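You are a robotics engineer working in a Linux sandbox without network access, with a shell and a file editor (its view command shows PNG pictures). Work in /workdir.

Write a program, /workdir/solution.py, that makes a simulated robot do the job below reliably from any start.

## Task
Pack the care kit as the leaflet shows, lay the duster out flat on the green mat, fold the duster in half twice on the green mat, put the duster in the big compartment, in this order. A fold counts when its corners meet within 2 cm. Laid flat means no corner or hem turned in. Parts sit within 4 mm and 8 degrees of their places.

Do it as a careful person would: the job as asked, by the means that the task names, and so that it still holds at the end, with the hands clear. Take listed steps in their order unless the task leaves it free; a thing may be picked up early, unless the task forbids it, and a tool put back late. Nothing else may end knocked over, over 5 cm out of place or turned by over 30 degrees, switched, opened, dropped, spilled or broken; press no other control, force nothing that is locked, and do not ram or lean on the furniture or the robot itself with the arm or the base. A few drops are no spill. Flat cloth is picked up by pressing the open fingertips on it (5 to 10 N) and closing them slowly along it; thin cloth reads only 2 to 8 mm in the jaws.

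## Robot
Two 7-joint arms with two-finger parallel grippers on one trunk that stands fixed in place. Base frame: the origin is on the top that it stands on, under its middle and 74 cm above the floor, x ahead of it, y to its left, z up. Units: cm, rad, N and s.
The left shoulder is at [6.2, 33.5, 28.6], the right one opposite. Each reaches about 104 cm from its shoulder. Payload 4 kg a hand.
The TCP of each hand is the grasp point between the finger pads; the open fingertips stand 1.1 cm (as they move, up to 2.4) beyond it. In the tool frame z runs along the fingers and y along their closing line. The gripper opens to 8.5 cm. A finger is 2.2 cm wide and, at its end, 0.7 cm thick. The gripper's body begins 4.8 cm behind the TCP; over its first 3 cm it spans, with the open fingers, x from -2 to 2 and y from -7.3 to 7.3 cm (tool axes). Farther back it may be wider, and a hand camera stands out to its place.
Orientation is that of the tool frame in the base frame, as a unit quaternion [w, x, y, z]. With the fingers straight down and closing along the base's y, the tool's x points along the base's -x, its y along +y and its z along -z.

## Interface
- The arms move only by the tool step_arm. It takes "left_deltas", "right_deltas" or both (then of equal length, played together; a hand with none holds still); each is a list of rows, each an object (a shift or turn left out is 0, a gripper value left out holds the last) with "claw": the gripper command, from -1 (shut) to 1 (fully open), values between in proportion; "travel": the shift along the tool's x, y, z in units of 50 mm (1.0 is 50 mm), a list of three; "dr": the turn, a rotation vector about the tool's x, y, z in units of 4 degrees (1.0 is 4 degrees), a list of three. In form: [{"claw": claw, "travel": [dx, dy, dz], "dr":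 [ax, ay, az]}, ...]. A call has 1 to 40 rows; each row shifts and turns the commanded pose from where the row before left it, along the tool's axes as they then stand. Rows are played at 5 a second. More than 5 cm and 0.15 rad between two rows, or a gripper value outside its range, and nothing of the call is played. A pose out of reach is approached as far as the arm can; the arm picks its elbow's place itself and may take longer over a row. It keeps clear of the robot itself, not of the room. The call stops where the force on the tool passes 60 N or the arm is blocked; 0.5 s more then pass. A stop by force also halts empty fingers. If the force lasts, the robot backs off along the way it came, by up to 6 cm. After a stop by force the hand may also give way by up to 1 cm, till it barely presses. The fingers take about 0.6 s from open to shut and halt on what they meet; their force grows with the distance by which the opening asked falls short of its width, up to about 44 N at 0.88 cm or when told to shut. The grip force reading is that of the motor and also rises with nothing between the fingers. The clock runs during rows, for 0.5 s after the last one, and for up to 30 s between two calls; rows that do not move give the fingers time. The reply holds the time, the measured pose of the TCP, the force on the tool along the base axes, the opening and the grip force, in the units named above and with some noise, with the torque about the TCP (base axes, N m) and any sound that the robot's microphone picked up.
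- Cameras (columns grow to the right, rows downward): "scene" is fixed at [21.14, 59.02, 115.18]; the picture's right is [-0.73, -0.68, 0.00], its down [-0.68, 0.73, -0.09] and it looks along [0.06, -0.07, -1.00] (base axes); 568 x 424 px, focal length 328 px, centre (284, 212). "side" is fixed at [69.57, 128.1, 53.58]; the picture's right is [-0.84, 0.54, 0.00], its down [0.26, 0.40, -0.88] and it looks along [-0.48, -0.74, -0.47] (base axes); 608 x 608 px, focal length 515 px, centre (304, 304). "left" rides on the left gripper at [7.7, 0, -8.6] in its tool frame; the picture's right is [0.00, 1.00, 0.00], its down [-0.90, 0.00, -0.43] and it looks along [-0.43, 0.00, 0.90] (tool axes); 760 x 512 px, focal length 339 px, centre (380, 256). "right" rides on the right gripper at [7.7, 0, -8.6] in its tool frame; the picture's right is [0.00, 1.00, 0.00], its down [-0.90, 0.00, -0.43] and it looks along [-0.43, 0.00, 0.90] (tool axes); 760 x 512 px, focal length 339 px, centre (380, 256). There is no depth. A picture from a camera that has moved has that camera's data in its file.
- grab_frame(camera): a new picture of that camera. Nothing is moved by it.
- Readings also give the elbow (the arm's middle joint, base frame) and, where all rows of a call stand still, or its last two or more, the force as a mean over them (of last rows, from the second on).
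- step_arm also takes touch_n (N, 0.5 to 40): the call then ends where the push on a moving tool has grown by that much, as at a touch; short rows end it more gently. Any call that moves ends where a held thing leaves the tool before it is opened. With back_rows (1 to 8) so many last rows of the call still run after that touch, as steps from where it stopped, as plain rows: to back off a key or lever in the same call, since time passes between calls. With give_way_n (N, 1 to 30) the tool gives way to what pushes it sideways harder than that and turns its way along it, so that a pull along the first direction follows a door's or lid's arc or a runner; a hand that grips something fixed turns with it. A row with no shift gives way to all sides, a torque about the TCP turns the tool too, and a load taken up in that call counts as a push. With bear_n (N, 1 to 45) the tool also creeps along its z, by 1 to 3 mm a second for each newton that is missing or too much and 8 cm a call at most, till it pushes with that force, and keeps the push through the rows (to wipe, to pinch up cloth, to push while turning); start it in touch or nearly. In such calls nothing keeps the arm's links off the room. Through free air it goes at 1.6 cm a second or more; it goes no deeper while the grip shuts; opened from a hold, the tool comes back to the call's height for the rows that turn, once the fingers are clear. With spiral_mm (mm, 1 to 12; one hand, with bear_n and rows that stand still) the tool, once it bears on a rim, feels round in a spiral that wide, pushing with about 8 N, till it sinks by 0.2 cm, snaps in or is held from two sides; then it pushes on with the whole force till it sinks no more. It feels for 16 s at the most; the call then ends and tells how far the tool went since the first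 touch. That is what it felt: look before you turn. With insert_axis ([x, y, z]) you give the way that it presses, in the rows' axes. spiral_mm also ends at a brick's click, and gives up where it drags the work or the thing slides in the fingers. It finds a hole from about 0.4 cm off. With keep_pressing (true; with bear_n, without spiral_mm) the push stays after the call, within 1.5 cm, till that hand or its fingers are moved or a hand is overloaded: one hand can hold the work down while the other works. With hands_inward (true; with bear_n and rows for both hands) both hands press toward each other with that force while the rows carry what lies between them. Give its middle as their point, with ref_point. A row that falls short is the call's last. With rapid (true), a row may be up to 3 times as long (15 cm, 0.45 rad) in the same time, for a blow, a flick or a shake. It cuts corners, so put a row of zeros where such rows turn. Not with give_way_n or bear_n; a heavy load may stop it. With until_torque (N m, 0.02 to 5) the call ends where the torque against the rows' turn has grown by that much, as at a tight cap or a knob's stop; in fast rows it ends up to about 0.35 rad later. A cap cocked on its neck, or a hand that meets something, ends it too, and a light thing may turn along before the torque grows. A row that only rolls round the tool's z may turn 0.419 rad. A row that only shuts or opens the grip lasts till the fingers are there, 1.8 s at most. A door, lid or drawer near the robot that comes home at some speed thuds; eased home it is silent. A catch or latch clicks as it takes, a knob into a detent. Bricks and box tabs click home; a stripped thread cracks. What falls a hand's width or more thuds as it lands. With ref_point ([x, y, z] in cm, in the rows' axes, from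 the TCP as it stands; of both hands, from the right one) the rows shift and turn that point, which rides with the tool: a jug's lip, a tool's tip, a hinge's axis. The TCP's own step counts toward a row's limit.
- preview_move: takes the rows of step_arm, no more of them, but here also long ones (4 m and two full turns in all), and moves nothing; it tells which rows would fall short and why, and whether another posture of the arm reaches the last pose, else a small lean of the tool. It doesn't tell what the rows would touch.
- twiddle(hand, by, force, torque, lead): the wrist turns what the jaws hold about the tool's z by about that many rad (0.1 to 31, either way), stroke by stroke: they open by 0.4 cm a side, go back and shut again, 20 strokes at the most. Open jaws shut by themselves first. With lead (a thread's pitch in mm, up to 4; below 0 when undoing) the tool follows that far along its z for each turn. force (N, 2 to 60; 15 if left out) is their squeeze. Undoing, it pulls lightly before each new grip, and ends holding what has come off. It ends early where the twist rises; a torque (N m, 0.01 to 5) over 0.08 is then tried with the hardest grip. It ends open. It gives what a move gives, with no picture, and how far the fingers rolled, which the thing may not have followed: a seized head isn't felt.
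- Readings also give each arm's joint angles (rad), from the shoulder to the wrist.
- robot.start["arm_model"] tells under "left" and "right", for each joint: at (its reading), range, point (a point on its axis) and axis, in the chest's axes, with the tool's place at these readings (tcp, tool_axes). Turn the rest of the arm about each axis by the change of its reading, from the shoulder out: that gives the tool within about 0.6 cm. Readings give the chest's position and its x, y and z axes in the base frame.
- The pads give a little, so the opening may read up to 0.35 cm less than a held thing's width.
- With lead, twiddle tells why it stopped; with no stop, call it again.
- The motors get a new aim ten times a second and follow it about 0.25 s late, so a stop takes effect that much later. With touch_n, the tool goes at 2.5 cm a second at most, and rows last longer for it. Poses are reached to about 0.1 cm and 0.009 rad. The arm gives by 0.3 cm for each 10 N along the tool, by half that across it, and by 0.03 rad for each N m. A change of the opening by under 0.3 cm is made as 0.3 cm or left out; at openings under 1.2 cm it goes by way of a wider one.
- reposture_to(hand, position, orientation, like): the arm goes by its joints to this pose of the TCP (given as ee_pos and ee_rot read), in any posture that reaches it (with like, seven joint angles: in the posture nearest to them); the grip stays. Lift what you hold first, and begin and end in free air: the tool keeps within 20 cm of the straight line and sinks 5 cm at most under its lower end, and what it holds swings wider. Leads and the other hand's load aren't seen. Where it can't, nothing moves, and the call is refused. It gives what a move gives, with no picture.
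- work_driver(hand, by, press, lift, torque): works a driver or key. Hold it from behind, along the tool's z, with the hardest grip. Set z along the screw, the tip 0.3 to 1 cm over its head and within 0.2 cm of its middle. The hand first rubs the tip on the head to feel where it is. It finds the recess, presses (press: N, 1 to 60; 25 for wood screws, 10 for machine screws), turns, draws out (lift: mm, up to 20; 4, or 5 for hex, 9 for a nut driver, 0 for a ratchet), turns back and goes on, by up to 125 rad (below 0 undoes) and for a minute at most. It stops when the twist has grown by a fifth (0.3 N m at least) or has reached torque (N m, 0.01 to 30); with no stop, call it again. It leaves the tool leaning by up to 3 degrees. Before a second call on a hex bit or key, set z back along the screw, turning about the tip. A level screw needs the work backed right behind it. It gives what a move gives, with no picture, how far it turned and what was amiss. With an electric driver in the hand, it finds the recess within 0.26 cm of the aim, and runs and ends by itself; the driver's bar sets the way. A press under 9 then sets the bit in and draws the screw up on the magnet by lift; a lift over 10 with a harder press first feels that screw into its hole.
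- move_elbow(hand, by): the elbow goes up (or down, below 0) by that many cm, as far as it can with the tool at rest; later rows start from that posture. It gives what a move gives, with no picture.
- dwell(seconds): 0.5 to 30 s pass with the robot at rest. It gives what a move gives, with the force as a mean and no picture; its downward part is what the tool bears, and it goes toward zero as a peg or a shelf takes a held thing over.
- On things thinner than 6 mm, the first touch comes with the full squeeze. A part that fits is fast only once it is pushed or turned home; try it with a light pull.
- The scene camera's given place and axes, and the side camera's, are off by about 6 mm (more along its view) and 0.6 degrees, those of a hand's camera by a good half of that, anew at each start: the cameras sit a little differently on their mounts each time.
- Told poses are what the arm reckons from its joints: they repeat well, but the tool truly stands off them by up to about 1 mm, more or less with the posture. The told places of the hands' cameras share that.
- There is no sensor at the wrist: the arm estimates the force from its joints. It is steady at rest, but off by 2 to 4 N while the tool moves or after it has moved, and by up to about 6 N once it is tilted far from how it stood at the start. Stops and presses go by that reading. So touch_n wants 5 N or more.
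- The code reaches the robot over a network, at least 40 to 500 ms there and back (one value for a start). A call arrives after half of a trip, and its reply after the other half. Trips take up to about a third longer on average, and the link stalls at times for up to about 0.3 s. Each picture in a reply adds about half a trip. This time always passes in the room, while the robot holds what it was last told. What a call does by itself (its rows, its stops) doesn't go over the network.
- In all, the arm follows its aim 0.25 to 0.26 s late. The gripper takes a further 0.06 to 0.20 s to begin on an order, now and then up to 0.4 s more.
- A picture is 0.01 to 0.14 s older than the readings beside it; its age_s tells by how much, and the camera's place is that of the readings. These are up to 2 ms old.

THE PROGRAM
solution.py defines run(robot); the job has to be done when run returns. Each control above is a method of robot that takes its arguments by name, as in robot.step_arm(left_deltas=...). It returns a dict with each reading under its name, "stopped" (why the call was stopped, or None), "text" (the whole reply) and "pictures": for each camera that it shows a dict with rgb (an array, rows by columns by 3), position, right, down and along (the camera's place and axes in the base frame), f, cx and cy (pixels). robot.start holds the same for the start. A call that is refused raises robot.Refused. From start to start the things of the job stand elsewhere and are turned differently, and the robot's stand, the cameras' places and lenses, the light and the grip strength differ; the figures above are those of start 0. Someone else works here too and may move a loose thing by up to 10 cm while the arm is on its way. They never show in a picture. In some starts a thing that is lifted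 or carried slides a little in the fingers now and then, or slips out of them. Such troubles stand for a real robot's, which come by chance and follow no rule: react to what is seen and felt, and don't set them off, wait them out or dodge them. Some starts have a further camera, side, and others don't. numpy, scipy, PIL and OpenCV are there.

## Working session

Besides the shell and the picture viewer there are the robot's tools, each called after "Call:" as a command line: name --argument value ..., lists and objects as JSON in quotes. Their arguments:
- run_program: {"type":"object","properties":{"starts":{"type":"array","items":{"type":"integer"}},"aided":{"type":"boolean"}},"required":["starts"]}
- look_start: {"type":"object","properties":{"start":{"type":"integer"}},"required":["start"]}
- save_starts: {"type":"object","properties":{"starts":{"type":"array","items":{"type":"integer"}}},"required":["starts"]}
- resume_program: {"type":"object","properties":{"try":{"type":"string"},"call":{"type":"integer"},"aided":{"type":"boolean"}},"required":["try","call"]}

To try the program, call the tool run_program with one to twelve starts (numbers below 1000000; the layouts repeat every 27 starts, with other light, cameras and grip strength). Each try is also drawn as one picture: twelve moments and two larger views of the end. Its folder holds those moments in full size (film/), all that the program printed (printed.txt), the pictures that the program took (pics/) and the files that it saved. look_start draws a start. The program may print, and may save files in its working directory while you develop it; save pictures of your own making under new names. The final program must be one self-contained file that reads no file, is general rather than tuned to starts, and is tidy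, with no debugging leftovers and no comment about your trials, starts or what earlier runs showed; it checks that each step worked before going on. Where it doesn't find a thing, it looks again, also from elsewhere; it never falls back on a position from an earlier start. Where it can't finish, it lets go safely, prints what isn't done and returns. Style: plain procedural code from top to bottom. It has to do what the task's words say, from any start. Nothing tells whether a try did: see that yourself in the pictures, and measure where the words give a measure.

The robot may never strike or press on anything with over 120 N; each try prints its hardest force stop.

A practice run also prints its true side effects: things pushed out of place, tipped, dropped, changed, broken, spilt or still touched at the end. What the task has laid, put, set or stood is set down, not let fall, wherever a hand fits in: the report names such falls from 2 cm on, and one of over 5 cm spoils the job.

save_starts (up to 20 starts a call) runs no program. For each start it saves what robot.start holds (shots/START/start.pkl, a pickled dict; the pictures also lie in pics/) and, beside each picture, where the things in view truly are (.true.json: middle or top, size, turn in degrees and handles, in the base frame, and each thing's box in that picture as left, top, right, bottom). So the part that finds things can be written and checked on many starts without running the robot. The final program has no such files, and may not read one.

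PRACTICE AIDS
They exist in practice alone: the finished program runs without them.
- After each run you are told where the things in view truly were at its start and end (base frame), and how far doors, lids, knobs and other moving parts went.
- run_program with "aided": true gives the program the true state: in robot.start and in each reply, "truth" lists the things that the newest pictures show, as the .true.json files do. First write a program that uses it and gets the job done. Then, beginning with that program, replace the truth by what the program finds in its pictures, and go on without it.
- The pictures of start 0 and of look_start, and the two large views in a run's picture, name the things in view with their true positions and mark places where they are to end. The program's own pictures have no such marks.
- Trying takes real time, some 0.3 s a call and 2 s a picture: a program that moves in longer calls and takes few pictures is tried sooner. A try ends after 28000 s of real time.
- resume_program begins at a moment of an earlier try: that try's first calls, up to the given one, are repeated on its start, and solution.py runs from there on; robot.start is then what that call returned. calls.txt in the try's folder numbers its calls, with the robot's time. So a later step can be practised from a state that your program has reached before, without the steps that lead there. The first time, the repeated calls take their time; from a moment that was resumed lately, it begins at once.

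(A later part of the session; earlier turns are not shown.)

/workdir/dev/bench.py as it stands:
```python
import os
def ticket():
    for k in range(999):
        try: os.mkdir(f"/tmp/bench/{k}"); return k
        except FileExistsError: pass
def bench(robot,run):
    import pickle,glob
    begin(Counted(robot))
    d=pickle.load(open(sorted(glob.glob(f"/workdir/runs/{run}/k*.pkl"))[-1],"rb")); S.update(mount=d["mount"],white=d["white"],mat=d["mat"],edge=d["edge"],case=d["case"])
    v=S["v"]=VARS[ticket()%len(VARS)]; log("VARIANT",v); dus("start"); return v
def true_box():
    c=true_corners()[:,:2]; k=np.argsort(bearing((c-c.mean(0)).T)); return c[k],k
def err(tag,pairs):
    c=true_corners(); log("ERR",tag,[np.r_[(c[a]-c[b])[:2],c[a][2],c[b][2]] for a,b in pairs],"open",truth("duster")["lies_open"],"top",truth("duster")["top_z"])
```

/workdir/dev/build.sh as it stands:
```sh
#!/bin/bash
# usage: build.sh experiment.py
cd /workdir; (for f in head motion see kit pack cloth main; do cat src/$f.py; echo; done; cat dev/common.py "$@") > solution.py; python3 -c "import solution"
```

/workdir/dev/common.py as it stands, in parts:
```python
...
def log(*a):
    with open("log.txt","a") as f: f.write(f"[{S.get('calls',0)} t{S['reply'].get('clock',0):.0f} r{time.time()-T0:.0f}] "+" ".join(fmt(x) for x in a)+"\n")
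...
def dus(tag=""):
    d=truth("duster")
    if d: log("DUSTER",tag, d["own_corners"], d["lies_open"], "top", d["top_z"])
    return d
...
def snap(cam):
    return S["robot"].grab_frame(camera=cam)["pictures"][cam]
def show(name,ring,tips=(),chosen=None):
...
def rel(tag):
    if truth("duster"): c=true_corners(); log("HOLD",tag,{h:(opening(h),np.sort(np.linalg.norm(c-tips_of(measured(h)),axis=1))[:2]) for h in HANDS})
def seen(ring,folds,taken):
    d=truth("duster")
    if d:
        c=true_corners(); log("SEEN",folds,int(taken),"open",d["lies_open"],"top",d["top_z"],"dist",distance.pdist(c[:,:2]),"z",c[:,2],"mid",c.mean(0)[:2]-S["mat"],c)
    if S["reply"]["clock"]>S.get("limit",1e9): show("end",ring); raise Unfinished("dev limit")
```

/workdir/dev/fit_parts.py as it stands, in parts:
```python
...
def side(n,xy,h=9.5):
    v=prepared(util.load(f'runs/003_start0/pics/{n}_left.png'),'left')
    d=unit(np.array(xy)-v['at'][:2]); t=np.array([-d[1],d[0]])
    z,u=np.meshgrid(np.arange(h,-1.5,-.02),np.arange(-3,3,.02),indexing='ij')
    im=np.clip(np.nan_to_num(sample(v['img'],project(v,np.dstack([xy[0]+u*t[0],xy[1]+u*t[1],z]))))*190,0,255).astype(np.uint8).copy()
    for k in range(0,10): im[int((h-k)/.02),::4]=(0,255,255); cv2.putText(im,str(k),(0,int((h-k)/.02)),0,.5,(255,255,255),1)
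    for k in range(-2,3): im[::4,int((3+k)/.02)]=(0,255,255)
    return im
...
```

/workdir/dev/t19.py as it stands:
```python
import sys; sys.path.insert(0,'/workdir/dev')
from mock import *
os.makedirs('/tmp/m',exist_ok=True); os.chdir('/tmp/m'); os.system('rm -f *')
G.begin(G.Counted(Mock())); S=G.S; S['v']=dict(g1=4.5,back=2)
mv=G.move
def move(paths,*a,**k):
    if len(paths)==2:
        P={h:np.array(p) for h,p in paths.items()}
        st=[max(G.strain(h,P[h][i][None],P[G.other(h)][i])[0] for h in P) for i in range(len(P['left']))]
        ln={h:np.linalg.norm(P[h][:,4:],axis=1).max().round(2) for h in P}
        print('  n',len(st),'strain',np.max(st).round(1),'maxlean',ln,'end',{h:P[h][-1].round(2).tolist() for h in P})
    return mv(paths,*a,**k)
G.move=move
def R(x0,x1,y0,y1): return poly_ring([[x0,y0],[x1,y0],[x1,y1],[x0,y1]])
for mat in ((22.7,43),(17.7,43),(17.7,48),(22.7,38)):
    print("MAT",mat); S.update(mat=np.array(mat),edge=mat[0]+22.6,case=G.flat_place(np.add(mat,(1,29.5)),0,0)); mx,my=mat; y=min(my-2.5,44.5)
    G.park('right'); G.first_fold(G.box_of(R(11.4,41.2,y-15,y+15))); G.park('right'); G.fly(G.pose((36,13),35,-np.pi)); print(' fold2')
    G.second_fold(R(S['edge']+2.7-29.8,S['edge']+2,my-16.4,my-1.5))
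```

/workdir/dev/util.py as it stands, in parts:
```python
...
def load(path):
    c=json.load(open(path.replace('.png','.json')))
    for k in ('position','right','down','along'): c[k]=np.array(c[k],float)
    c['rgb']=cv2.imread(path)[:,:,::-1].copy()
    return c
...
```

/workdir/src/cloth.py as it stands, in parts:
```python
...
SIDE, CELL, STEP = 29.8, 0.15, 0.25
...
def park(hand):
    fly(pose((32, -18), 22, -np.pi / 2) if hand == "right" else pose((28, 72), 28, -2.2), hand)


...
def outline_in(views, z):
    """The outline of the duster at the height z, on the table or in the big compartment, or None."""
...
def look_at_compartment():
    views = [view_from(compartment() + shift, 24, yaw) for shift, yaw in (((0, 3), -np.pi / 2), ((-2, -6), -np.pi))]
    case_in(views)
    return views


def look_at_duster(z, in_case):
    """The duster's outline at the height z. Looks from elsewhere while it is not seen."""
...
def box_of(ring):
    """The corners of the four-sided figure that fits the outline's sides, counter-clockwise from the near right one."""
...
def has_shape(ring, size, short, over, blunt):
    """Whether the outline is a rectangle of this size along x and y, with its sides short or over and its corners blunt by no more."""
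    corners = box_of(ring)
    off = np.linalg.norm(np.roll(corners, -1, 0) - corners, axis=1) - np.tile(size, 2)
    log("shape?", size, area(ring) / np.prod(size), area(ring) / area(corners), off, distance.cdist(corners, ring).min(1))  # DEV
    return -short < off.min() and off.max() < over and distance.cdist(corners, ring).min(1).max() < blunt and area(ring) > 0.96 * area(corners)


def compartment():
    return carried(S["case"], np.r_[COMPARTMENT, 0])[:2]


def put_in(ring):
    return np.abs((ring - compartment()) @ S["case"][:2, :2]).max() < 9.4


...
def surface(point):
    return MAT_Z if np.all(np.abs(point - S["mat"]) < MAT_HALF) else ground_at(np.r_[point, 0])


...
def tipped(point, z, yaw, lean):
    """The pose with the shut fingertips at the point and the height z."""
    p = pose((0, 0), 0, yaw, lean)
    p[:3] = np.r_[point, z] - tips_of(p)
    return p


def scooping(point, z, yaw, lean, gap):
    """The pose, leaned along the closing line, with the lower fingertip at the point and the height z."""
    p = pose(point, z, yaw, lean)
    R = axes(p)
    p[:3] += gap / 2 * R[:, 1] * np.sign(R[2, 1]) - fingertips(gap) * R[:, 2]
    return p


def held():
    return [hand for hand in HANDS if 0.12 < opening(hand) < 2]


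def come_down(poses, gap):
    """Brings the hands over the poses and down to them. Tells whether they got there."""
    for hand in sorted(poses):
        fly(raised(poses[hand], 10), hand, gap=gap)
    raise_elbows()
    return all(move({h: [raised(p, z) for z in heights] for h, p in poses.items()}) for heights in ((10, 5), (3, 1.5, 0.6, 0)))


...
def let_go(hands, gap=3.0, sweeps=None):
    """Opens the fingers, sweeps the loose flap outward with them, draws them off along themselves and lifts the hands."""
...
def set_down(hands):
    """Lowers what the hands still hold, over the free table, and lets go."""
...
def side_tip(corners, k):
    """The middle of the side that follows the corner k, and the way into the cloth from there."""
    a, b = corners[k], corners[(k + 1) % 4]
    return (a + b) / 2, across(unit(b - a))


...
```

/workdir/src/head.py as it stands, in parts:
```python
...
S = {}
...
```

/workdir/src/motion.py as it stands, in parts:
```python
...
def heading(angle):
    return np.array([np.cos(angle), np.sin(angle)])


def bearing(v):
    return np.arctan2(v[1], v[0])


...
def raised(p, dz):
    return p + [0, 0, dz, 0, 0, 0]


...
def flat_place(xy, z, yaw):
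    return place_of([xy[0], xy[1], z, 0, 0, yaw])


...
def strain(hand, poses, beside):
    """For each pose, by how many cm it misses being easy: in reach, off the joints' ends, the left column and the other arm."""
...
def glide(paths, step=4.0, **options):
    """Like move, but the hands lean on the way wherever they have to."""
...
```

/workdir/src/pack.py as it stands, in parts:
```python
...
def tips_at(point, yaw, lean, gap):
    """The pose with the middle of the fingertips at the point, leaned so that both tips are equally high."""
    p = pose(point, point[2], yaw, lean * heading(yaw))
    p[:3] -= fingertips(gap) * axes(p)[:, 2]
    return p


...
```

```bash
cd /workdir; sed -E 's/ \[-?[0-9.]+( -?[0-9.]+){6}\] \[[^]]*\]\]/]/g' runs/066_start69/log.txt | cut -c1-260
```

```text
[0 t296 r654] VARIANT {turn: -1.57, n: 8}
[0 t296 r654] DUSTER start [[17.60 42.20 0.90] [18.70 42.50 0.30] [18.40 42.30 0.40] [18.30 41.90 0.60]] 0.25 top 2.50
[1 t297 r655] move {right: [[32.14 -17.91 21.99 -1.57 -0.06 -0.04] [0.02 0.09 0.03 -0.00 0.01 0.00] [-0.70 -1.30 2.10] 2.23]} None
[2 t301 r659] move {left: [[32.30 51.73 34.97 -1.57 -0.12 -0.10] [-0.12 -0.19 -0.14 0.00 0.00 -0.01] [-0.50 -1.10 0.20] 8.52]} None
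[4 t305 r664] move {left: [[36.07 12.47 35.00 -3.14 -0.02 0.01] [-0.05 -0.18 0.04 0.00 0.00 0.00] [-1.60 0.40 -0.80] 8.52]} None
[5 t305 r666] ROUND 1 before
[5 t305 r666] SEEN 2 0 open 0.25 top 2.50 dist [1.14 0.81 0.76 0.36 0.72 0.41] z [0.90 0.30 0.40 0.60] mid [-4.37 -0.72] [[17.60 42.20 0.90] [18.70 42.50 0.30] [18.40 42.30 0.40] [18.30 41.90 0.60]]
[6 t308 r669] move {left: [[25.16 35.01 12.17 -1.57 -0.10 -0.01] [-0.08 -0.23 -0.10 0.01 -0.00 -0.01] [-0.20 -0.30 -1.00] 8.52]} None
[7 t314 r674] move {left: [[24.94 34.99 7.18 -1.57 0.00 0.00] [0.03 -0.21 4.00 0.01 -0.00 -0.01] [-0.60 0.10 0.70] 8.52]} None
[7 t314 r674] SHORT {left: [[24.94 34.99 7.18 -1.57 0.00 0.00] [24.97 34.78 11.18 -1.56 -0.00 -0.01] [-1.18 0.61 -1.52 2.53 0.90 0.81 -2.62]]} None left hand out of reach, approached as far as the arm can: row 2 (row 2: joint 4 at its end (1 is at the shoulder
[8 t316 r675] move {left: [[25.70 34.86 20.06 -1.56 -0.32 -0.04] [-0.04 -0.04 0.04 0.00 0.01 0.00] [-1.10 0.70 -0.10] 8.52]} None
[9 t316 r676] move {right: [[32.14 -17.91 21.99 -1.57 -0.06 -0.04] [0.03 0.08 0.03 -0.00 0.01 0.00] [-0.90 -1.40 2.10] 2.23]} None
[10 t318 r678] move {left: [[32.30 51.73 34.97 -1.57 -0.12 -0.10] [-0.03 -0.06 0.04 -0.00 -0.00 0.00] [-0.30 0.00 -1.40] 8.52]} None
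[11 t324 r682] elbow left [[-1.53 0.74 -1.79 1.55 0.61 1.83 -1.78] 318.40 [-0.62 0.14 0.00 1.58 -0.01 1.58 -0.94]] [-0.65 0.14 -0.03 1.57 0.00 1.58 -0.95] [0.40 -0.59 0.06] 
[13 t327 r686] move {left: [[36.07 12.47 35.00 -3.14 -0.02 0.01] [0.08 -0.05 0.08 0.00 0.01 0.00] [-1.10 0.40 -0.40] 8.52]} None
[14 t327 r688] SEEN 2 0 open 0.25 top 2.50 dist [1.14 0.81 0.76 0.36 0.72 0.41] z [0.90 0.30 0.40 0.60] mid [-4.37 -0.72] [[17.60 42.20 0.90] [18.70 42.50 0.30] [18.40 42.30 0.40] [18.30 41.90 0.60]]
[14 t327 r688] ROUND 2 after
```

```bash
cd /workdir && cat > dev/e28.py <<'EOF'
VARS=[dict(turn=-np.pi/2,n=8),dict(turn=0,n=5),dict(turn=-np.pi/2,n=16)]
def marks(a,b,turn):
    out=[]
    for t in np.r_[0,0,0,np.linspace(0,1,24)]:
        q=a+min(1,t*1.3)*(b-a); yaw=-np.pi+turn*max(0,t-0.35)/0.65
        P=np.array([tips_at(np.r_[q,surface(q)+0.9],yaw,l,8.5) for l in np.arange(0,0.8,0.02)])
        out.append(P[np.argmin(strain("left",P,S["aim"]["right"])+np.arange(len(P))*0.02)])
    return out
def run(robot):
    v=bench(robot,"058_start69"); S["parts"]={}
    ring=look_at_duster(1.0,False); c=box_of(ring); show("before",ring); seen(ring,2,False)
    a=c.mean(0); b=np.array([S["edge"]+2.7-7.45,a[1]+3]); M=marks(a,b,v["turn"])
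    if come_down({"left":M[0]},8.5):
        move({"left":M[:3]},bear_n=v["n"]); dus("pressed")
        move({"left":M[3:12]},step=1.2,bear_n=v["n"]); dus("half")
        move({"left":M[12:]},step=1.2,bear_n=v["n"]); dus("slid")
    glide({"left":[raised(S["aim"]["left"],9)]})
    ring=look_at_duster(1.0,False); seen(ring,2,False); show("after",ring)
EOF
rm -rf /tmp/bench/*; dev/build.sh dev/bench.py dev/e28.py; cat > /tmp/t.py <<'EOF'
exec(open('/workdir/dev/t19.py').read().split("for mat in")[0])
S.update(mat=np.array([22.7,43]),edge=45.3,case=G.flat_place((23.7,72.5),0,0)); G.park('right')
M=np.array(G.marks(np.array([25,35.]),np.array([40.5,38]),-np.pi/2)); print(np.c_[M,G.strain('left',M,S['aim']['right'])].round(2)[::2])
EOF
python3 /tmp/t.py
```

```text
[[ 2.526e+01  3.500e+01  2.150e+00 -3.140e+00 -2.400e-01 -0.000e+00
   0.000e+00]
 [ 2.526e+01  3.500e+01  2.150e+00 -3.140e+00 -2.400e-01 -0.000e+00
   0.000e+00]
 [ 2.609e+01  3.517e+01  2.160e+00 -3.140e+00 -2.000e-01 -0.000e+00
   0.000e+00]
 [ 2.778e+01  3.551e+01  2.170e+00 -3.140e+00 -1.400e-01 -0.000e+00
   0.000e+00]
 [ 2.949e+01  3.585e+01  2.170e+00 -3.140e+00 -1.000e-01 -0.000e+00
   0.000e+00]
 [ 3.118e+01  3.619e+01  2.180e+00 -3.140e+00 -4.000e-02 -0.000e+00
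   0.000e+00]
 [ 3.288e+01  3.653e+01  2.180e+00 -3.240e+00 -0.000e+00  0.000e+00
   0.000e+00]
 [ 3.464e+01  3.687e+01  2.180e+00 -3.450e+00 -0.000e+00  0.000e+00
   0.000e+00]
 [ 3.639e+01  3.720e+01  2.180e+00 -3.660e+00 -0.000e+00  0.000e+00
   0.000e+00]
 [ 3.814e+01  3.754e+01  2.180e+00 -3.870e+00 -0.000e+00  0.000e+00
   0.000e+00]
 [ 3.989e+01  3.788e+01  2.180e+00 -4.080e+00 -0.000e+00  0.000e+00
   0.000e+00]
 [ 4.050e+01  3.800e+01  2.180e+00 -4.290e+00 -0.000e+00  0.000e+00
   0.000e+00]
 [ 4.050e+01  3.800e+01  2.180e+00 -4.500e+00 -0.000e+00  0.000e+00
   0.000e+00]
 [ 4.050e+01  3.800e+01  2.180e+00 -4.710e+00 -0.000e+00  0.000e+00
   0.000e+00]]
```

Call:
resume_program --try "058_start69" --call 113 --aided true

```text
start 69: the program ran to its end; ended at 331 s after 17 calls; force stops 0; side effects: none; picture: runs/067_start69/film.png
truly, at the start (base frame, cm): string wax stick middle [38.3, 95.4, 3.2], turned -72.0 degrees; cleaner bottle middle [14.9, 93.3, 4.3], turned -63.0 degrees; lemon oil bottle middle [32.1, 96.5, 3.8], turned -33.0 degrees; pick tin middle [21.6, 90.6, 1.5], turned 92.0 degrees; steel slide middle [42.4, 93.7, 2.8], turned -101.0 degrees; fret eraser middle [29.2, 87.5, 1.4], turned 90.0 degrees; string winder middle [35.4, 88.4, 1.1], turned -96.0 degrees; duster middle [24.1, 12.3, 2.4], its own corners [[15.9, 10.9, 0.9], [20.9, 14.6, 0.1], [30.1, 19.1, 0.1], [20.8, 4.0, 0.1]], 19% lying open; green mat top [22.7, 43.0, 0.2], turned 90.0 degrees; big compartment top [30.2, 72.5, 0.6], turned 90.0 degrees; leaflet middle [-8.6, 69.6, 13.3], turned 77.0 degrees; care case middle [23.7, 72.5, 1.3], turned 90.0 degrees; folded teal t-shirt middle [25.0, -12.5, 3.1], turned 91.0 degrees; folded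 teal t-shirt middle [24.7, -12.9, 1.0], turned 89.0 degrees
truly, at the end (base frame, cm): string wax stick middle [38.3, 95.4, 3.2], turned -72.0 degrees; cleaner bottle middle [14.9, 93.3, 4.3], turned -63.0 degrees; lemon oil bottle middle [32.1, 96.5, 3.8], turned -33.0 degrees; pick tin middle [21.6, 90.6, 1.5], turned 92.0 degrees; steel slide middle [42.4, 93.7, 2.8], turned -101.0 degrees; fret eraser middle [29.2, 87.5, 1.4], turned 90.0 degrees; string winder middle [35.4, 88.4, 1.1], turned -96.0 degrees; duster middle [32.8, 38.8, 0.7], its own corners [[41.7, 47.5, 0.3], [23.8, 46.1, 0.3], [25.9, 47.7, 0.3], [29.5, 47.6, 0.3]], 36% lying open; green mat top [22.7, 43.0, 0.2], turned 90.0 degrees; big compartment top [30.2, 72.5, 0.6], turned 90.0 degrees; folded teal t-shirt middle [25.0, -12.5, 3.1], turned 91.0 degrees; folded teal t-shirt middle [24.7, -12.9, 1.0], turned 89.0 degrees
```

```bash
cd /workdir; sed -E 's/ \[-?[0-9.]+( -?[0-9.]+){6}\] \[[^]]*\]\]/]/g' runs/067_start69/log.txt | sed -n '8,$p' | grep -v "32.14 -17\|35.00\|34.97" | cut -c1-220
```

```text
[6 t308 r14] move {left: [[25.23 35.01 12.15 -3.14 -0.24 -0.00] [0.01 -0.29 -0.08 0.01 0.00 -0.00] [-0.30 -0.10 -0.20] 8.52]} None
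[7 t310 r15] move {left: [[25.23 35.01 7.15 -3.14 -0.24 -0.00] [-0.02 -0.33 -0.10 0.01 0.00 -0.00] [-0.30 -0.40 1.10] 8.52]} None
[8 t312 r19] move {left: [[25.23 35.01 2.15 -3.14 -0.24 -0.00] [-0.00 -0.29 -0.07 0.01 0.00 -0.00] [0.10 0.50 0.80] 8.52]} None
[9 t313 r24] move {left: [[25.23 35.01 2.15 -3.14 -0.24 -0.00] [-0.14 -0.25 -0.34 0.01 0.01 0.00] [0.70 1.10 8.00] 8.57]} None
[9 t313 r24] DUSTER pressed [[17.60 42.20 0.90] [18.70 42.50 0.30] [18.40 42.30 0.40] [18.30 41.90 0.60]] 0.25 top 2.50
[10 t315 r37] move {left: [[32.00 36.36 2.18 -3.14 -0.00 -0.00] [-0.56 -0.36 -0.64 -0.00 -0.01 -0.01] [-5.00 -1.00 7.40] 8.64]} None
[10 t315 r37] DUSTER half [[24.40 43.20 1.20] [19.60 42.90 0.30] [19.90 42.90 0.50] [21.00 41.30 0.70]] 0.29 top 3.80
[11 t319 r56] move {left: [[40.52 38.01 2.18 -4.71 -0.00 0.00] [-0.19 -0.41 -0.65 0.18 -0.01 -0.01] [-0.80 0.50 3.30] 8.57]} stopped in row 15 (left hand): the held thing left the tool; the commanded pose is now the meas
[11 t319 r56] SHORT {left: [[40.52 38.01 2.18 -4.71 -0.00 0.00] [40.33 37.60 1.53 -4.53 -0.01 -0.01] [-0.34 0.67 -0.27 2.17 0.43 0.36 1.11]]} stopped in row 15 (left hand): the held thing left the tool; the commanded pos
[11 t319 r56] DUSTER slid [[41.70 47.50 0.30] [23.80 46.10 0.30] [25.90 47.70 0.30] [29.50 47.50 0.30]] 0.35 top 3.00
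[12 t320 r59] move {left: [[40.33 37.60 10.53 -4.53 -0.01 -0.01] [-0.11 0.01 -0.06 0.00 0.01 0.00] [-0.70 0.20 -0.10] 8.52]} None
[17 t330 r69] SEEN 2 0 open 0.36 top 2.90 dist [17.95 15.80 12.20 2.64 5.89 3.60] z [0.30 0.30 0.30 0.30] mid [7.61 4.28] [[41.70 47.50 0.30] [23.80 46.10 0.30] [25.90 47.70 0.30] [29.50 47.60 0.30]]
[17 t330 r69] ROUND 2 after
```

```bash
cd /workdir && for i in 22 23 24 25 26; do echo "--- e$i"; cat dev/e$i.py | cut -c1-240; done; for r in 054 055 056 057 059 060 061 062; do echo "== $r"; grep -h "VARIANT\|DUSTER\|HOLD\|pinched\|ERR" runs/${r}_*/log.txt | cut -c1-170 | head -12; done
```

```text
--- e22
VARS=[dict(lean=0.09,d0=1.3),dict(lean=0.2,d0=1.6)]
def jaws(p,way,gap,lean):
    """pose with the inner fingertip at the tips of p"""
    q=p.copy(); closing=heading(p[3]+np.pi/2); q[4:]+=lean*closing*np.sign(closing@way); R=axes(q)
    q[:3]=tips_of(p)-fingertips(gap)*R[:,2]-gap/2*R[:,1]*np.sign(R[:2,1]@way); return q
def run(robot):
    v=bench(robot,"031_start33"); sign={"left":1,"right":-1}; edge=S["edge"]; yaw={h:-np.pi/2-sign[h]*np.pi/4 for h in HANDS}
    C=true_box()[0]; u=unit(C[2]-C[1]); w=across(u)
    ways={"right":unit(w+u),"left":unit(w-u)}; at={"right":C[1],"left":C[2]}; todo=list(HANDS)
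    for k,d in enumerate(v["d0"]+0.3*np.arange(6)):
        base={h:upright_at(at[h]+d*ways[h],surface(at[h])+0.15,bearing(-ways[h])-np.pi/2) for h in todo}; g=d+0.9
        gaps=np.r_[g,g,np.linspace(g,0,7),0,0]; P={h:[jaws(base[h],ways[h],x,v["lean"]) for x in gaps] for h in todo}
        if not k:
            for h in sorted(todo): fly(raised(P[h][0],10),h,gap=g)
            raise_elbows()
        move({h:[raised(P[h][0],z) for z in (2.5,2,1.2,0.5,0.1)] for h in todo},gap=g)
        move(P,gap=gaps,bear_n=6); move({h:[raised(P[h][-1],2)] for h in todo},step=1); log("pinched",d); rel("pinched")
        todo=[h for h in todo if h not in held()]
        if not todo: break
    if not todo:
        span=np.linalg.norm(span_now()); y0={h:S["aim"][h][3] for h in HANDS}
        glide({h:[upright_at((36,41+sign[h]*span/2),z,y0[h]+t*(yaw[h]-y0[h])) for t,z in ((0.2,12),(0.6,24),(1,33))] for h in HANDS})
        move({h: [shifted(S["aim"][h], (0, sign[h] * 3))] for h in HANDS}, step=0.4, touch_n=4); log("span",span,span_now(),opening("left"),opening("right")); span=np.linalg.norm(span_now())-0.9; dus("hanging")
        last={h:low_pose(h,np.array([13.5,41+sign[h]*span/2]),0.6,yaw[h],raised(S["aim"][other(h)],99),0.1)[1] for h in HANDS}
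        glide({h:[upright_at((a,41+sign[h]*span/2),z,yaw[h]) for a,z in ((edge+2,33),(edge+1,22),(edge-9,10),(22,3))]+[last[h]] for h in HANDS},step=3); dus("laid"); rel("pinched still")
    grip(HANDS,3); dus("open"); glide({h:[raised(S["aim"][h],3)] for h in HANDS},step=3); picture("left"); picture("right"); glide({h:[raised(S["aim"][h],6)] for h in HANDS},step=3)
    ring=look_at_duster(0.4,False); show("flat",ring); has_shape(ring,(SIDE,SIDE),1,1,1); dus("end")
--- e23
OVERHANG, SIGN = 3.0, {"left": 1, "right": -1}
VARS=[dict(lean=1.05,al=0.25,depth=2.0,over=2.7),dict(lean=1.05,al=0.25,depth=1.5,over=3.2)]
def slide_out(hem):
    line = hem["left"] - hem["right"]
    start, half = (hem["left"] + hem["right"]) / 2 + 4.5 * across(unit(line)), np.linalg.norm(line) / 2 - 4.5
    goal, turn = np.array([S["edge"] + S["v"]["over"] - 4.5, np.clip(start[1], 30, 38)]), wrap(np.pi / 2 - bearing(line))
    paths = {h: [upright_at(start + t * (goal - start) + SIGN[h] * half * heading(bearing(line) + t * turn), MAT_Z + 0.3, -np.pi / 2 + (t - 1) * turn)
                 for t in (0, 0, 0, 0.25, 0.5, 0.75, 1)] for h in HANDS}
    log("strain", {h: strain(h, np.array(paths[h]), paths[other(h)][0]) for h in HANDS})
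    for h in HANDS:
        fly(raised(paths[h][0], 9), h, gap=0)
    raise_elbows()
    move({h: [raised(p[0], z) for z in (2, 0.8, 0)] for h, p in paths.items()})
    move(paths, step=0.8, bear_n=4); dus("slid")
    glide({h: [raised(S["aim"][h], 9)] for h in HANDS}, step=3)
def at_edge(hand, y, z, gap):
    al=S["v"]["al"]
    p = pose((S["edge"] + 1.7, y), z, -np.pi / 2 + SIGN[hand] * (np.pi / 2 - al), -S["v"]["lean"] * np.array([np.sin(al), SIGN[hand] * np.cos(al)]))
    R = axes(p)
    p[:3] += gap / 2 * R[:, 1] * np.sign(R[2, 1]) - fingertips(gap) * R[:, 2]
    return p
def take_corners(sides):
    d=S["v"]["depth"]
    for h in HANDS:
        fly(at_edge(h, sides[h] + 2 * SIGN[h], 9, 8.5), h, gap=8.5)
    raise_elbows()
    ok=move({h: [at_edge(h, sides[h] - inside * SIGN[h], z, 8.5) for inside, z in ((-2, -5), (d, -5))] for h in HANDS}, step=1.5)
    picture("left"); picture("right"); dus("around")
    gaps = np.linspace(8.5, 0, 10)
    move({h: [at_edge(h, sides[h] - d * SIGN[h], 0.2 - 5.2 * g / 8.5, g) for g in np.r_[gaps,0,0]] for h in HANDS}, gap=np.r_[gaps,0,0])
    rel("pinched"); dus("shut")
    move({h: [raised(S["aim"][h], 4)] for h in HANDS}, step=1.5); before=span_now()
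    move({h: [shifted(S["aim"][h], (0, SIGN[h] * 2))] for h in HANDS}, step=0.3, touch_n=5); log("span",before,span_now(),S["reply"]["stopped"],{h:force(h) for h in HANDS}); rel("pinched pulled")
def flip_lay():
    span, edge = np.linalg.norm(span_now()) - 1.0, S["edge"]
    y0 = np.mean([tips_of(S["aim"][h])[1] for h in HANDS]); y1 = S["mat"][1] - 1.5
    way = [(edge - 1, y0, 12, 0.2, 0.9), (edge - 4, y1, 24, 0.4, 0.85), (edge - 4, y1, 32, 0.5, 0.8), (edge + 3, y1, 31, 0.5, 0.8), (edge + 1, y1, 20, 0.5, 0.8), (edge - 9, y1, 9, 0.65, 0.6), (22, y1, 3, 0.8, 0.3)]
    paths = {h: [tipped((x, y + SIGN[h] * span / 2), z, -np.pi / 2 + SIGN[h] * (0.5 - t) * np.pi, (0, -SIGN[h] * lean)) for x, y, z, t, lean in way] for h in HANDS}
    for h in HANDS:
        c,p=low_pose(h, np.array([12.6, y1 + SIGN[h] * span / 2]), 1.0, -np.pi / 2 - SIGN[h] * 0.4 * np.pi, raised(S["aim"][other(h)], 99), 0.3); log("span end",h,c,p)
        paths[h].append(p)
    glide({h:p[:3] for h,p in paths.items()}, step=3); dus("hanging"); snap("side") if "side" in S["robot"].start["pictures"] else 0
    glide({h:p[3:] for h,p in paths.items()}, step=3); dus("laid"); rel("pinched still")
def run(robot):
    v=bench(robot,"031_start33")
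    C=true_box()[0]
    slide_out({"right":C[1],"left":C[2]})
    ring=look_at_duster(0.4,False); show("out",ring); dus("out"); near=ring[np.abs(ring[:,0]-S["edge"]+0.5)<1]
    log("span seen",ring[:,0].max()-S["edge"],near[:,1].min(),near[:,1].max(),[(t["at"],t["angle"]) for t in tips_on(ring)])
    take_corners({"right":near[:,1].min(),"left":near[:,1].max()})
    flip_lay()
    grip(HANDS,3); dus("open"); glide({h:[raised(S["aim"][h],3)] for h in HANDS},step=3); picture("left"); picture("right"); glide({h:[raised(S["aim"][h],6)] for h in HANDS},step=3)
    ring=look_at_duster(0.4,False); show("flat",ring); has_shape(ring,(SIDE,SIDE),1,1,1); dus("end")
--- e24
VARS=[dict(d2=3.3,tilt=0.08),dict(d2=4.8,tilt=0.0),dict(d2=4.8,tilt=0.06),dict(d2=6.0,tilt=0.05)]
def run(robot):
    v=bench(robot,"052_start55")
    ring=look_at_duster(0.8,False); second_fold(box_of(ring))
    ring=look_at_duster(1.2,False); seen(ring,2,False); has_shape(ring,(SIDE/2,SIDE/2),2,1.6,2.2); show("end",ring)
--- e25
VARS=[dict(g1=5.0),dict(g1=3.8)]
def run(robot):
    v=bench(robot,"053_start69")
    ring=look_at_duster(0.4,False); first_fold(box_of(ring))
    ring=look_at_duster(0.6,False); seen(ring,1,False); has_shape(ring,(SIDE,SIDE/2),2,1.6,2.2); show("f1",ring)
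    second_fold(ring)
    ring=look_at_duster(1.0,False); seen(ring,2,False); has_shape(ring,(SIDE/2,SIDE/2),2,1.6,2.2); show("end",ring)
--- e26
VARS=[dict(depth=0.3,gap=3.2,lean=0.8),dict(depth=1.0,gap=3.6,lean=0.8)]
def scooping(point,z,yaw,lean,gap):
    p = pose(point, z, yaw, lean)
    R = axes(p)
    p[:3] += gap / 2 * R[:, 1] * np.sign(R[2, 1]) - fingertips(gap) * R[:, 2]
    return p
def put_away(corners):
    v=S["v"]
    start, way = side_tip(corners, 1)
    point, middle = start + v["depth"] * way, compartment()
    yaw, z = bearing(-way)-np.pi/2, MAT_Z+0.7*np.sin(v["lean"])+0.05
    gaps=v["gap"]*np.r_[np.linspace(1,0,8),0,0]
    come_down({"left":scooping(start-1.5*way,z,yaw,v["lean"]*way,v["gap"])},v["gap"])
    log("down",force("left"))
    move({"left":[scooping(point,z,yaw,v["lean"]*way,v["gap"])]},step=0.5); dus("pushed"); snap("left"); snap("scene")
    move({"left":[scooping(point,z,yaw,v["lean"]*way,g) for g in gaps]},gap=gaps); dus("shut"); rel("shut"); snap("left")
    y0=point[1]
    path=[tipped(point+s,z,yaw+t,-lean*heading(yaw+t+np.pi/2)) for s,z,t,lean in (((0.5,0),2.5,0,0.8),((1.5,3),3.5,0.5,0.8),((0.5,8),4.5,1.1,0.7))]
    path+=[tipped(middle + (0, y), z, 0,(0,-0.6)) for y, z in ((-20, 6), (-6, 6), (2, 4.5),(7,2.4))]
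    glide({"left":path},step=1.8)
    dus("put"); rel("put"); let_go(["left"],2.5); dus("released")
def run(robot):
    v=bench(robot,"053_start69")
    ring=look_at_duster(1.0,False); seen(ring,2,False)
    put_away(box_of(ring))
    views=look_at_compartment(); ring=outline_in(views,1.2); seen(ring,2,True); has_shape(ring,(SIDE/2,SIDE/2),2,1.6,2.2); log("in",put_in(ring))
== 054
[0 t279 r685] VARIANT {d2: 3.30, tilt: 0.08}
[0 t279 r685] DUSTER start [[19.70 27.20 0.30] [19.40 28.30 0.90] [21.50 57.70 0.30] [20.50 56.90 0.30]] 0.52 top 1.50
[9 t298 r707] pinched {left: [0.29 5.10 0.26]}
[10 t299 r710] HOLD lifted {left: [0.29 [5.67 7.32]], right: [2.57 [50.71 51.54]]}
[11 t304 r724] DUSTER held [[19.70 27.20 0.30] [19.40 28.30 0.90] [21.50 31.40 0.70] [18.00 44.40 0.30]] 0.31 top 4.30
== 055
[0 t279 r0] VARIANT {d2: 4.80, tilt: 0.00}
[0 t279 r0] DUSTER start [[19.70 27.20 0.30] [19.40 28.30 0.90] [21.50 57.70 0.30] [20.50 56.90 0.30]] 0.52 top 1.50
[9 t298 r25] pinched {left: [0.96 7.50 0.28]}
[10 t299 r28] HOLD lifted {left: [0.84 [5.60 6.33]], right: [2.57 [50.66 51.49]]}
[11 t304 r42] DUSTER held [[19.70 27.20 0.30] [19.40 28.40 0.90] [22.00 33.50 0.80] [18.90 47.60 0.40]] 0.32 top 5.00
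== 056
[0 t279 r1] VARIANT {d2: 4.80, tilt: 0.06}
[0 t279 r1] DUSTER start [[19.70 27.20 0.30] [19.40 28.30 0.90] [21.50 57.70 0.30] [20.50 56.90 0.30]] 0.52 top 1.50
[9 t299 r27] pinched {left: [0.48 7.80 0.22]}
[10 t300 r31] HOLD lifted {left: [0.43 [4.81 6.22]], right: [2.57 [50.66 51.49]]}
[11 t305 r52] DUSTER held [[19.70 27.20 0.40] [19.40 28.30 0.90] [21.80 31.30 1.10] [21.90 31.00 0.90]] 0.26 top 3.80
== 057
[0 t279 r1] VARIANT {d2: 6.00, tilt: 0.05}
[0 t279 r1] DUSTER start [[19.70 27.20 0.30] [19.40 28.30 0.90] [21.50 57.70 0.30] [20.50 56.90 0.30]] 0.52 top 1.50
[9 t298 r31] pinched {left: [0.36 7.00 0.26]}
[10 t299 r36] HOLD lifted {left: [0.36 [5.76 6.62]], right: [2.57 [50.67 52.33]]}
[11 t303 r53] DUSTER held [[19.70 27.30 0.40] [19.10 29.30 0.90] [21.10 33.90 1.70] [20.60 35.10 1.10]] 0.26 top 4.20
== 059
[0 t296 r210] VARIANT {depth: 0.60, gap: 3.60, mode: hang}
[0 t296 r210] DUSTER start [[17.60 42.20 0.90] [18.70 42.50 0.30] [18.40 42.30 0.40] [18.30 41.90 0.60]] 0.25 top 2.50
[13 t327 r280] pinched {left: [0.29 7.40 0.13]}
[14 t328 r288] HOLD lifted {left: [0.19 [12.41 14.20]], right: [2.23 [64.19 64.27]]}
[14 t328 r288] DUSTER lifted [[21.10 42.50 0.70] [18.80 42.60 0.30] [18.50 42.40 0.40] [18.70 41.90 0.60]] 0.24 top 4.80
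[15 t331 r299] DUSTER hang [[16.80 39.00 13.70] [18.10 41.00 5.00] [17.70 38.80 0.30] [15.80 38.60 0.30]] 0.09 top 23.50
[18 t337 r321] DUSTER put [[24.80 73.00 3.50] [23.80 80.40 0.70] [28.00 55.80 0.30] [16.50 62.10 2.40]] 0.32 top 4.80
[20 t340 r327] DUSTER released [[24.70 73.10 3.50] [23.80 80.40 0.70] [28.00 55.80 0.30] [16.30 62.10 2.40]] 0.33 top 4.70
== 060
[0 t296 r1] VARIANT {depth: 0.60, gap: 3.60, mode: drag}
[0 t296 r1] DUSTER start [[17.60 42.20 0.90] [18.70 42.50 0.30] [18.40 42.30 0.40] [18.30 41.90 0.60]] 0.25 top 2.50
[13 t324 r52] pinched {left: [0.19 7.10 0.19]}
[14 t325 r57] HOLD lifted {left: [0.17 [12.68 14.09]], right: [2.23 [64.15 64.72]]}
[14 t325 r57] DUSTER lifted [[21.20 43.00 0.70] [18.90 42.60 0.30] [18.50 42.40 0.40] [18.90 41.90 0.60]] 0.23 top 4.40
[15 t333 r91] DUSTER put [[23.40 68.40 1.30] [23.30 65.40 0.70] [23.40 65.10 0.80] [24.10 65.20 1.00]] 0.25 top 4.50
[17 t335 r100] DUSTER released [[23.50 68.20 1.20] [23.30 65.40 0.70] [23.40 65.10 0.80] [24.10 65.10 1.00]] 0.26 top 3.50
== 061
[0 t296 r1] VARIANT {depth: 0.30, gap: 3.20, lean: 0.80}
[0 t296 r1] DUSTER start [[17.60 42.20 0.90] [18.70 42.50 0.30] [18.40 42.30 0.40] [18.30 41.90 0.60]] 0.25 top 2.50
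[10 t316 r23] DUSTER pushed [[17.60 42.20 0.90] [18.70 42.50 0.30] [18.40 42.30 0.40] [18.30 41.90 0.60]] 0.25 top 2.60
[13 t319 r38] DUSTER shut [[19.10 42.70 1.00] [18.70 42.50 0.30] [18.40 42.30 0.40] [18.50 41.80 0.60]] 0.26 top 2.30
[13 t319 r38] HOLD shut {left: [0.72 [14.73 14.85]], right: [2.23 [64.18 64.72]]}
[15 t327 r82] DUSTER put [[22.20 67.20 1.40] [22.40 66.70 0.70] [22.60 66.50 0.80] [23.10 66.50 1.00]] 0.25 top 3.50
[15 t327 r82] HOLD put {left: [0.67 [14.51 14.68]], right: [2.23 [86.97 87.06]]}
[17 t329 r93] DUSTER released [[22.50 67.70 1.40] [22.70 67.20 0.70] [22.90 67.10 0.80] [23.40 67.10 1.00]] 0.26 top 2.60
== 062
[0 t296 r1] VARIANT {depth: 1.00, gap: 3.60, lean: 0.80}
[0 t296 r1] DUSTER start [[17.60 42.20 0.90] [18.70 42.50 0.30] [18.40 42.30 0.40] [18.30 41.90 0.60]] 0.25 top 2.50
[10 t316 r23] DUSTER pushed [[17.60 42.20 0.90] [18.70 42.50 0.30] [18.40 42.30 0.40] [18.30 41.90 0.60]] 0.25 top 3.10
[13 t319 r33] DUSTER shut [[18.30 42.40 0.90] [18.70 42.50 0.30] [18.40 42.30 0.40] [18.40 41.80 0.60]] 0.25 top 2.30
[13 t319 r33] HOLD shut {left: [1.08 [14.27 14.34]], right: [2.23 [64.20 64.69]]}
[15 t327 r65] DUSTER put [[22.80 67.20 1.40] [22.70 66.20 0.70] [22.80 66.20 0.90] [23.50 66.70 1.00]] 0.26 top 3.30
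[15 t327 r65] HOLD put {left: [0.79 [14.15 14.28]], right: [2.23 [86.73 86.78]]}
[17 t330 r72] DUSTER released [[23.10 67.70 1.40] [23.10 66.80 0.70] [23.20 66.70 0.80] [23.80 67.30 1.00]] 0.27 top 2.60
```

```bash
cd /workdir && cat > dev/e29.py <<'EOF'
VARS=[dict(lean=0.5,d=2.2,gap=4.4),dict(lean=0.8,d=2.2,gap=5.2),dict(lean=0.25,d=2.5,gap=4.2),dict(lean=0.5,d=3.0,gap=5.2)]
def put_away(corners, spine):
    v=S["v"]
    start, way = min((side_tip(corners, k) for k in range(4)), key=lambda side: side[1] @ heading(spine))
    spine, point, middle, lean = bearing(-way), start + v["d"] * way, compartment(), v["lean"]
    gaps = v["gap"] * np.r_[1, np.linspace(1, 0, 10), 0, 0]
    closing=[scooping(point - max(gap,0.8) * np.cos(lean) * way, surface(start) + 0.7 * np.sin(lean) + 0.05+0.3*max(0,1-gap/2), spine - np.pi / 2, lean * way, max(gap,0.8)) for gap in gaps]
    log("strain",strain("left",np.array(closing),S["aim"]["right"]))
    marks = [(point - 0.5 * way, surface(start) + 2.3, 0), (point - 1.5 * way + (0, 3), 3.8, 0.3), (point - 0.5 * way + (0, 8), 4.8, 0.7)]
    marks = [mark for k, mark in enumerate(marks) if k == 0 or mark[0][1] < middle[1] - 8]
    marks += [(middle + (0, y), z, 1) for y, z in ((-19, 6), (-6, 6), (0, 4.5)) if middle[1] + y > marks[-1][0][1] + 2] + [(middle + (0, 6.5-v["d"]), 2.3, 1)]
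    turns = [spine + t * (np.pi / 2 - spine) for _, _, t in marks]
    path = [tipped(spot, z, turn - np.pi / 2, -np.interp(t,(0,1),(lean,0.7)) * heading(turn)) for (spot, z, t), turn in zip(marks, turns)]
    if come_down({"left": closing[0]}, gaps[0]):
        dus("down"); snap("left")
        move({"left": closing}, gap=gaps)
        dus("scooped"); rel("scooped"); snap("left")
    if held() and glide({"left": path}, step=1.8):
        dus("put"); rel("put")
        let_go(["left"], 2.4); dus("released")
    else:
        set_down(["left"])
def run(robot):
    v=bench(robot,BASE); S["parts"]={}
    import pickle
    ring=[s for s in states(BASE) if s["call"]<=CALL][-1]["ring"]; c=box_of(ring); log("box",c)
    put_away(c,0)
    views=look_at_compartment(); ring=outline_in(views,1.0); seen(ring,2,True); has_shape(ring,(SIDE/2,SIDE/2),2,1.6,2.2); log("in",put_in(ring))
def states(d):
    import pickle
    out=[]
    with open(f'/workdir/runs/{d}/states.pkl','rb') as f:
        while True:
            try: out.append(pickle.load(f))
            except EOFError: return out
BASE,CALL="058_start69",113
EOF
rm -rf /tmp/bench/*; dev/build.sh dev/bench.py dev/e29.py; cat > /tmp/t.py <<'EOF'
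exec(open('/workdir/dev/t19.py').read().split("for mat in")[0])
S.update(mat=np.array([22.7,43]),edge=45.3,case=G.flat_place((23.7,72.5),0,0),parts={}); G.park('right')
G.snap=lambda c:0
for v in G.VARS:
    S['v']=v; G.put_away(G.box_of(R(18,33,27.5,42.3)),0)
os.system("grep 'strain\|SHORT' log.txt"); print(G.states(G.BASE)[-1]['call'])
EOF
python3 /tmp/t.py 2>&1 | grep -v Warn
```

```text
  os.system("grep 'strain\|SHORT' log.txt"); print(G.states(G.BASE)[-1]['call'])
[1 t3 r0] strain [0.00 0.00 0.00 0.00 0.00 0.00 0.00 0.00 0.00 0.00 0.00 0.00 0.00]
[8 t22 r0] strain [0.00 0.00 0.00 0.00 0.00 0.00 0.00 0.00 0.00 0.00 0.00 0.00 0.00]
[15 t41 r0] strain [0.00 0.00 0.00 0.00 0.00 0.00 0.00 0.00 0.00 0.00 0.00 0.00 0.00]
[22 t60 r0] strain [0.00 0.00 0.00 0.00 0.00 0.00 0.00 0.00 0.00 0.00 0.00 0.00 0.00]
37
```

Call:
resume_program --try "058_start69" --call 113 --aided true

```text
start 69: the program ran to its end; ended at 324 s after 13 calls; force stops 0; side effects: none; picture: runs/068_start69/film.png
truly, at the start (base frame, cm): string wax stick middle [38.3, 95.4, 3.2], turned -72.0 degrees; cleaner bottle middle [14.9, 93.3, 4.3], turned -63.0 degrees; lemon oil bottle middle [32.1, 96.5, 3.8], turned -33.0 degrees; pick tin middle [21.6, 90.6, 1.5], turned 92.0 degrees; steel slide middle [42.4, 93.7, 2.8], turned -101.0 degrees; fret eraser middle [29.2, 87.5, 1.4], turned 90.0 degrees; string winder middle [35.4, 88.4, 1.1], turned -96.0 degrees; duster middle [24.1, 12.3, 2.4], its own corners [[15.9, 10.9, 0.9], [20.9, 14.6, 0.1], [30.1, 19.1, 0.1], [20.8, 4.0, 0.1]], 19% lying open; green mat top [22.7, 43.0, 0.2], turned 90.0 degrees; big compartment top [30.2, 72.5, 0.6], turned 90.0 degrees; leaflet middle [-8.6, 69.6, 13.3], turned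 77.0 degrees; care case middle [23.7, 72.5, 1.3], turned 90.0 degrees; folded teal t-shirt middle [25.0, -12.5, 3.1], turned 91.0 degrees; folded teal t-shirt middle [24.7, -12.9, 1.0], turned 89.0 degrees
truly, at the end (base frame, cm): string wax stick middle [38.3, 95.4, 3.2], turned -72.0 degrees; cleaner bottle middle [14.9, 93.3, 4.3], turned -63.0 degrees; lemon oil bottle middle [32.1, 96.5, 3.8], turned -33.0 degrees; pick tin middle [21.6, 90.6, 1.5], turned 92.0 degrees; steel slide middle [42.4, 93.7, 2.8], turned -101.0 degrees; fret eraser middle [29.2, 87.5, 1.4], turned 90.0 degrees; string winder middle [35.4, 88.4, 1.1], turned -96.0 degrees; duster middle [29.6, 70.4, 1.0], its own corners [[22.4, 64.2, 1.4], [22.5, 63.1, 0.7], [22.6, 63.1, 0.9], [23.3, 63.2, 1.1]], 26% lying open; green mat top [22.7, 43.0, 0.2], turned 90.0 degrees; big compartment top [30.2, 72.5, 0.6], turned 90.0 degrees; folded teal t-shirt middle [25.0, -12.5, 3.1], turned 91.0 degrees; folded teal t-shirt middle [24.7, -12.9, 1.0], turned 89.0 degrees; care case middle [23.7, 72.5, 1.3], turned 90.0 degrees; leaflet middle [-8.6, 69.6, 13.3], turned 77.0 degrees
```

```bash
cd /workdir && cat > dev/b3.sh <<'EOF'
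#!/bin/bash
for r in "$@"; do grep -h "VARIANT\|DUSTER\|HOLD\|SHORT\|shape\|SEEN\|STOP" /workdir/runs/${r}_*/log.txt | sed -E 's/^\[[^]]*\] //; s/, right: \[2.*//; s/ mid \[.*//' | cut -c1-200; done
EOF
chmod +x dev/b3.sh; dev/b3.sh 068
```

```text
VARIANT {lean: 0.50, d: 2.20, gap: 4.40}
DUSTER start [[17.60 42.20 0.90] [18.70 42.50 0.30] [18.40 42.30 0.40] [18.30 41.90 0.60]] 0.25 top 2.50
DUSTER down [[17.60 42.20 0.90] [18.70 42.50 0.30] [18.40 42.30 0.40] [18.30 41.90 0.60]] 0.25 top 2.50
DUSTER scooped [[17.90 42.20 0.90] [18.70 42.50 0.30] [18.30 42.30 0.40] [18.30 41.90 0.50]] 0.24 top 3.20
HOLD scooped {left: [0.89 [13.86 13.88]]
DUSTER put [[22.40 64.20 1.40] [22.50 63.10 0.70] [22.60 63.10 1.00] [23.30 63.20 1.10]] 0.26 top 3.10
HOLD put {left: [0.84 [14.36 14.81]]
DUSTER released [[22.40 64.20 1.40] [22.50 63.10 0.70] [22.60 63.10 0.90] [23.30 63.20 1.10]] 0.26 top 2.60
SEEN 2 1 open 0.26 top 2.60 dist [1.10 1.12 1.35 0.10 0.81 0.71] z [1.40 0.70 0.90 1.10]
shape? [14.90 14.90] 0.99 1.00 [0.35 -0.42 -0.07 -0.25] [0.58 0.18 0.14 0.27]
```

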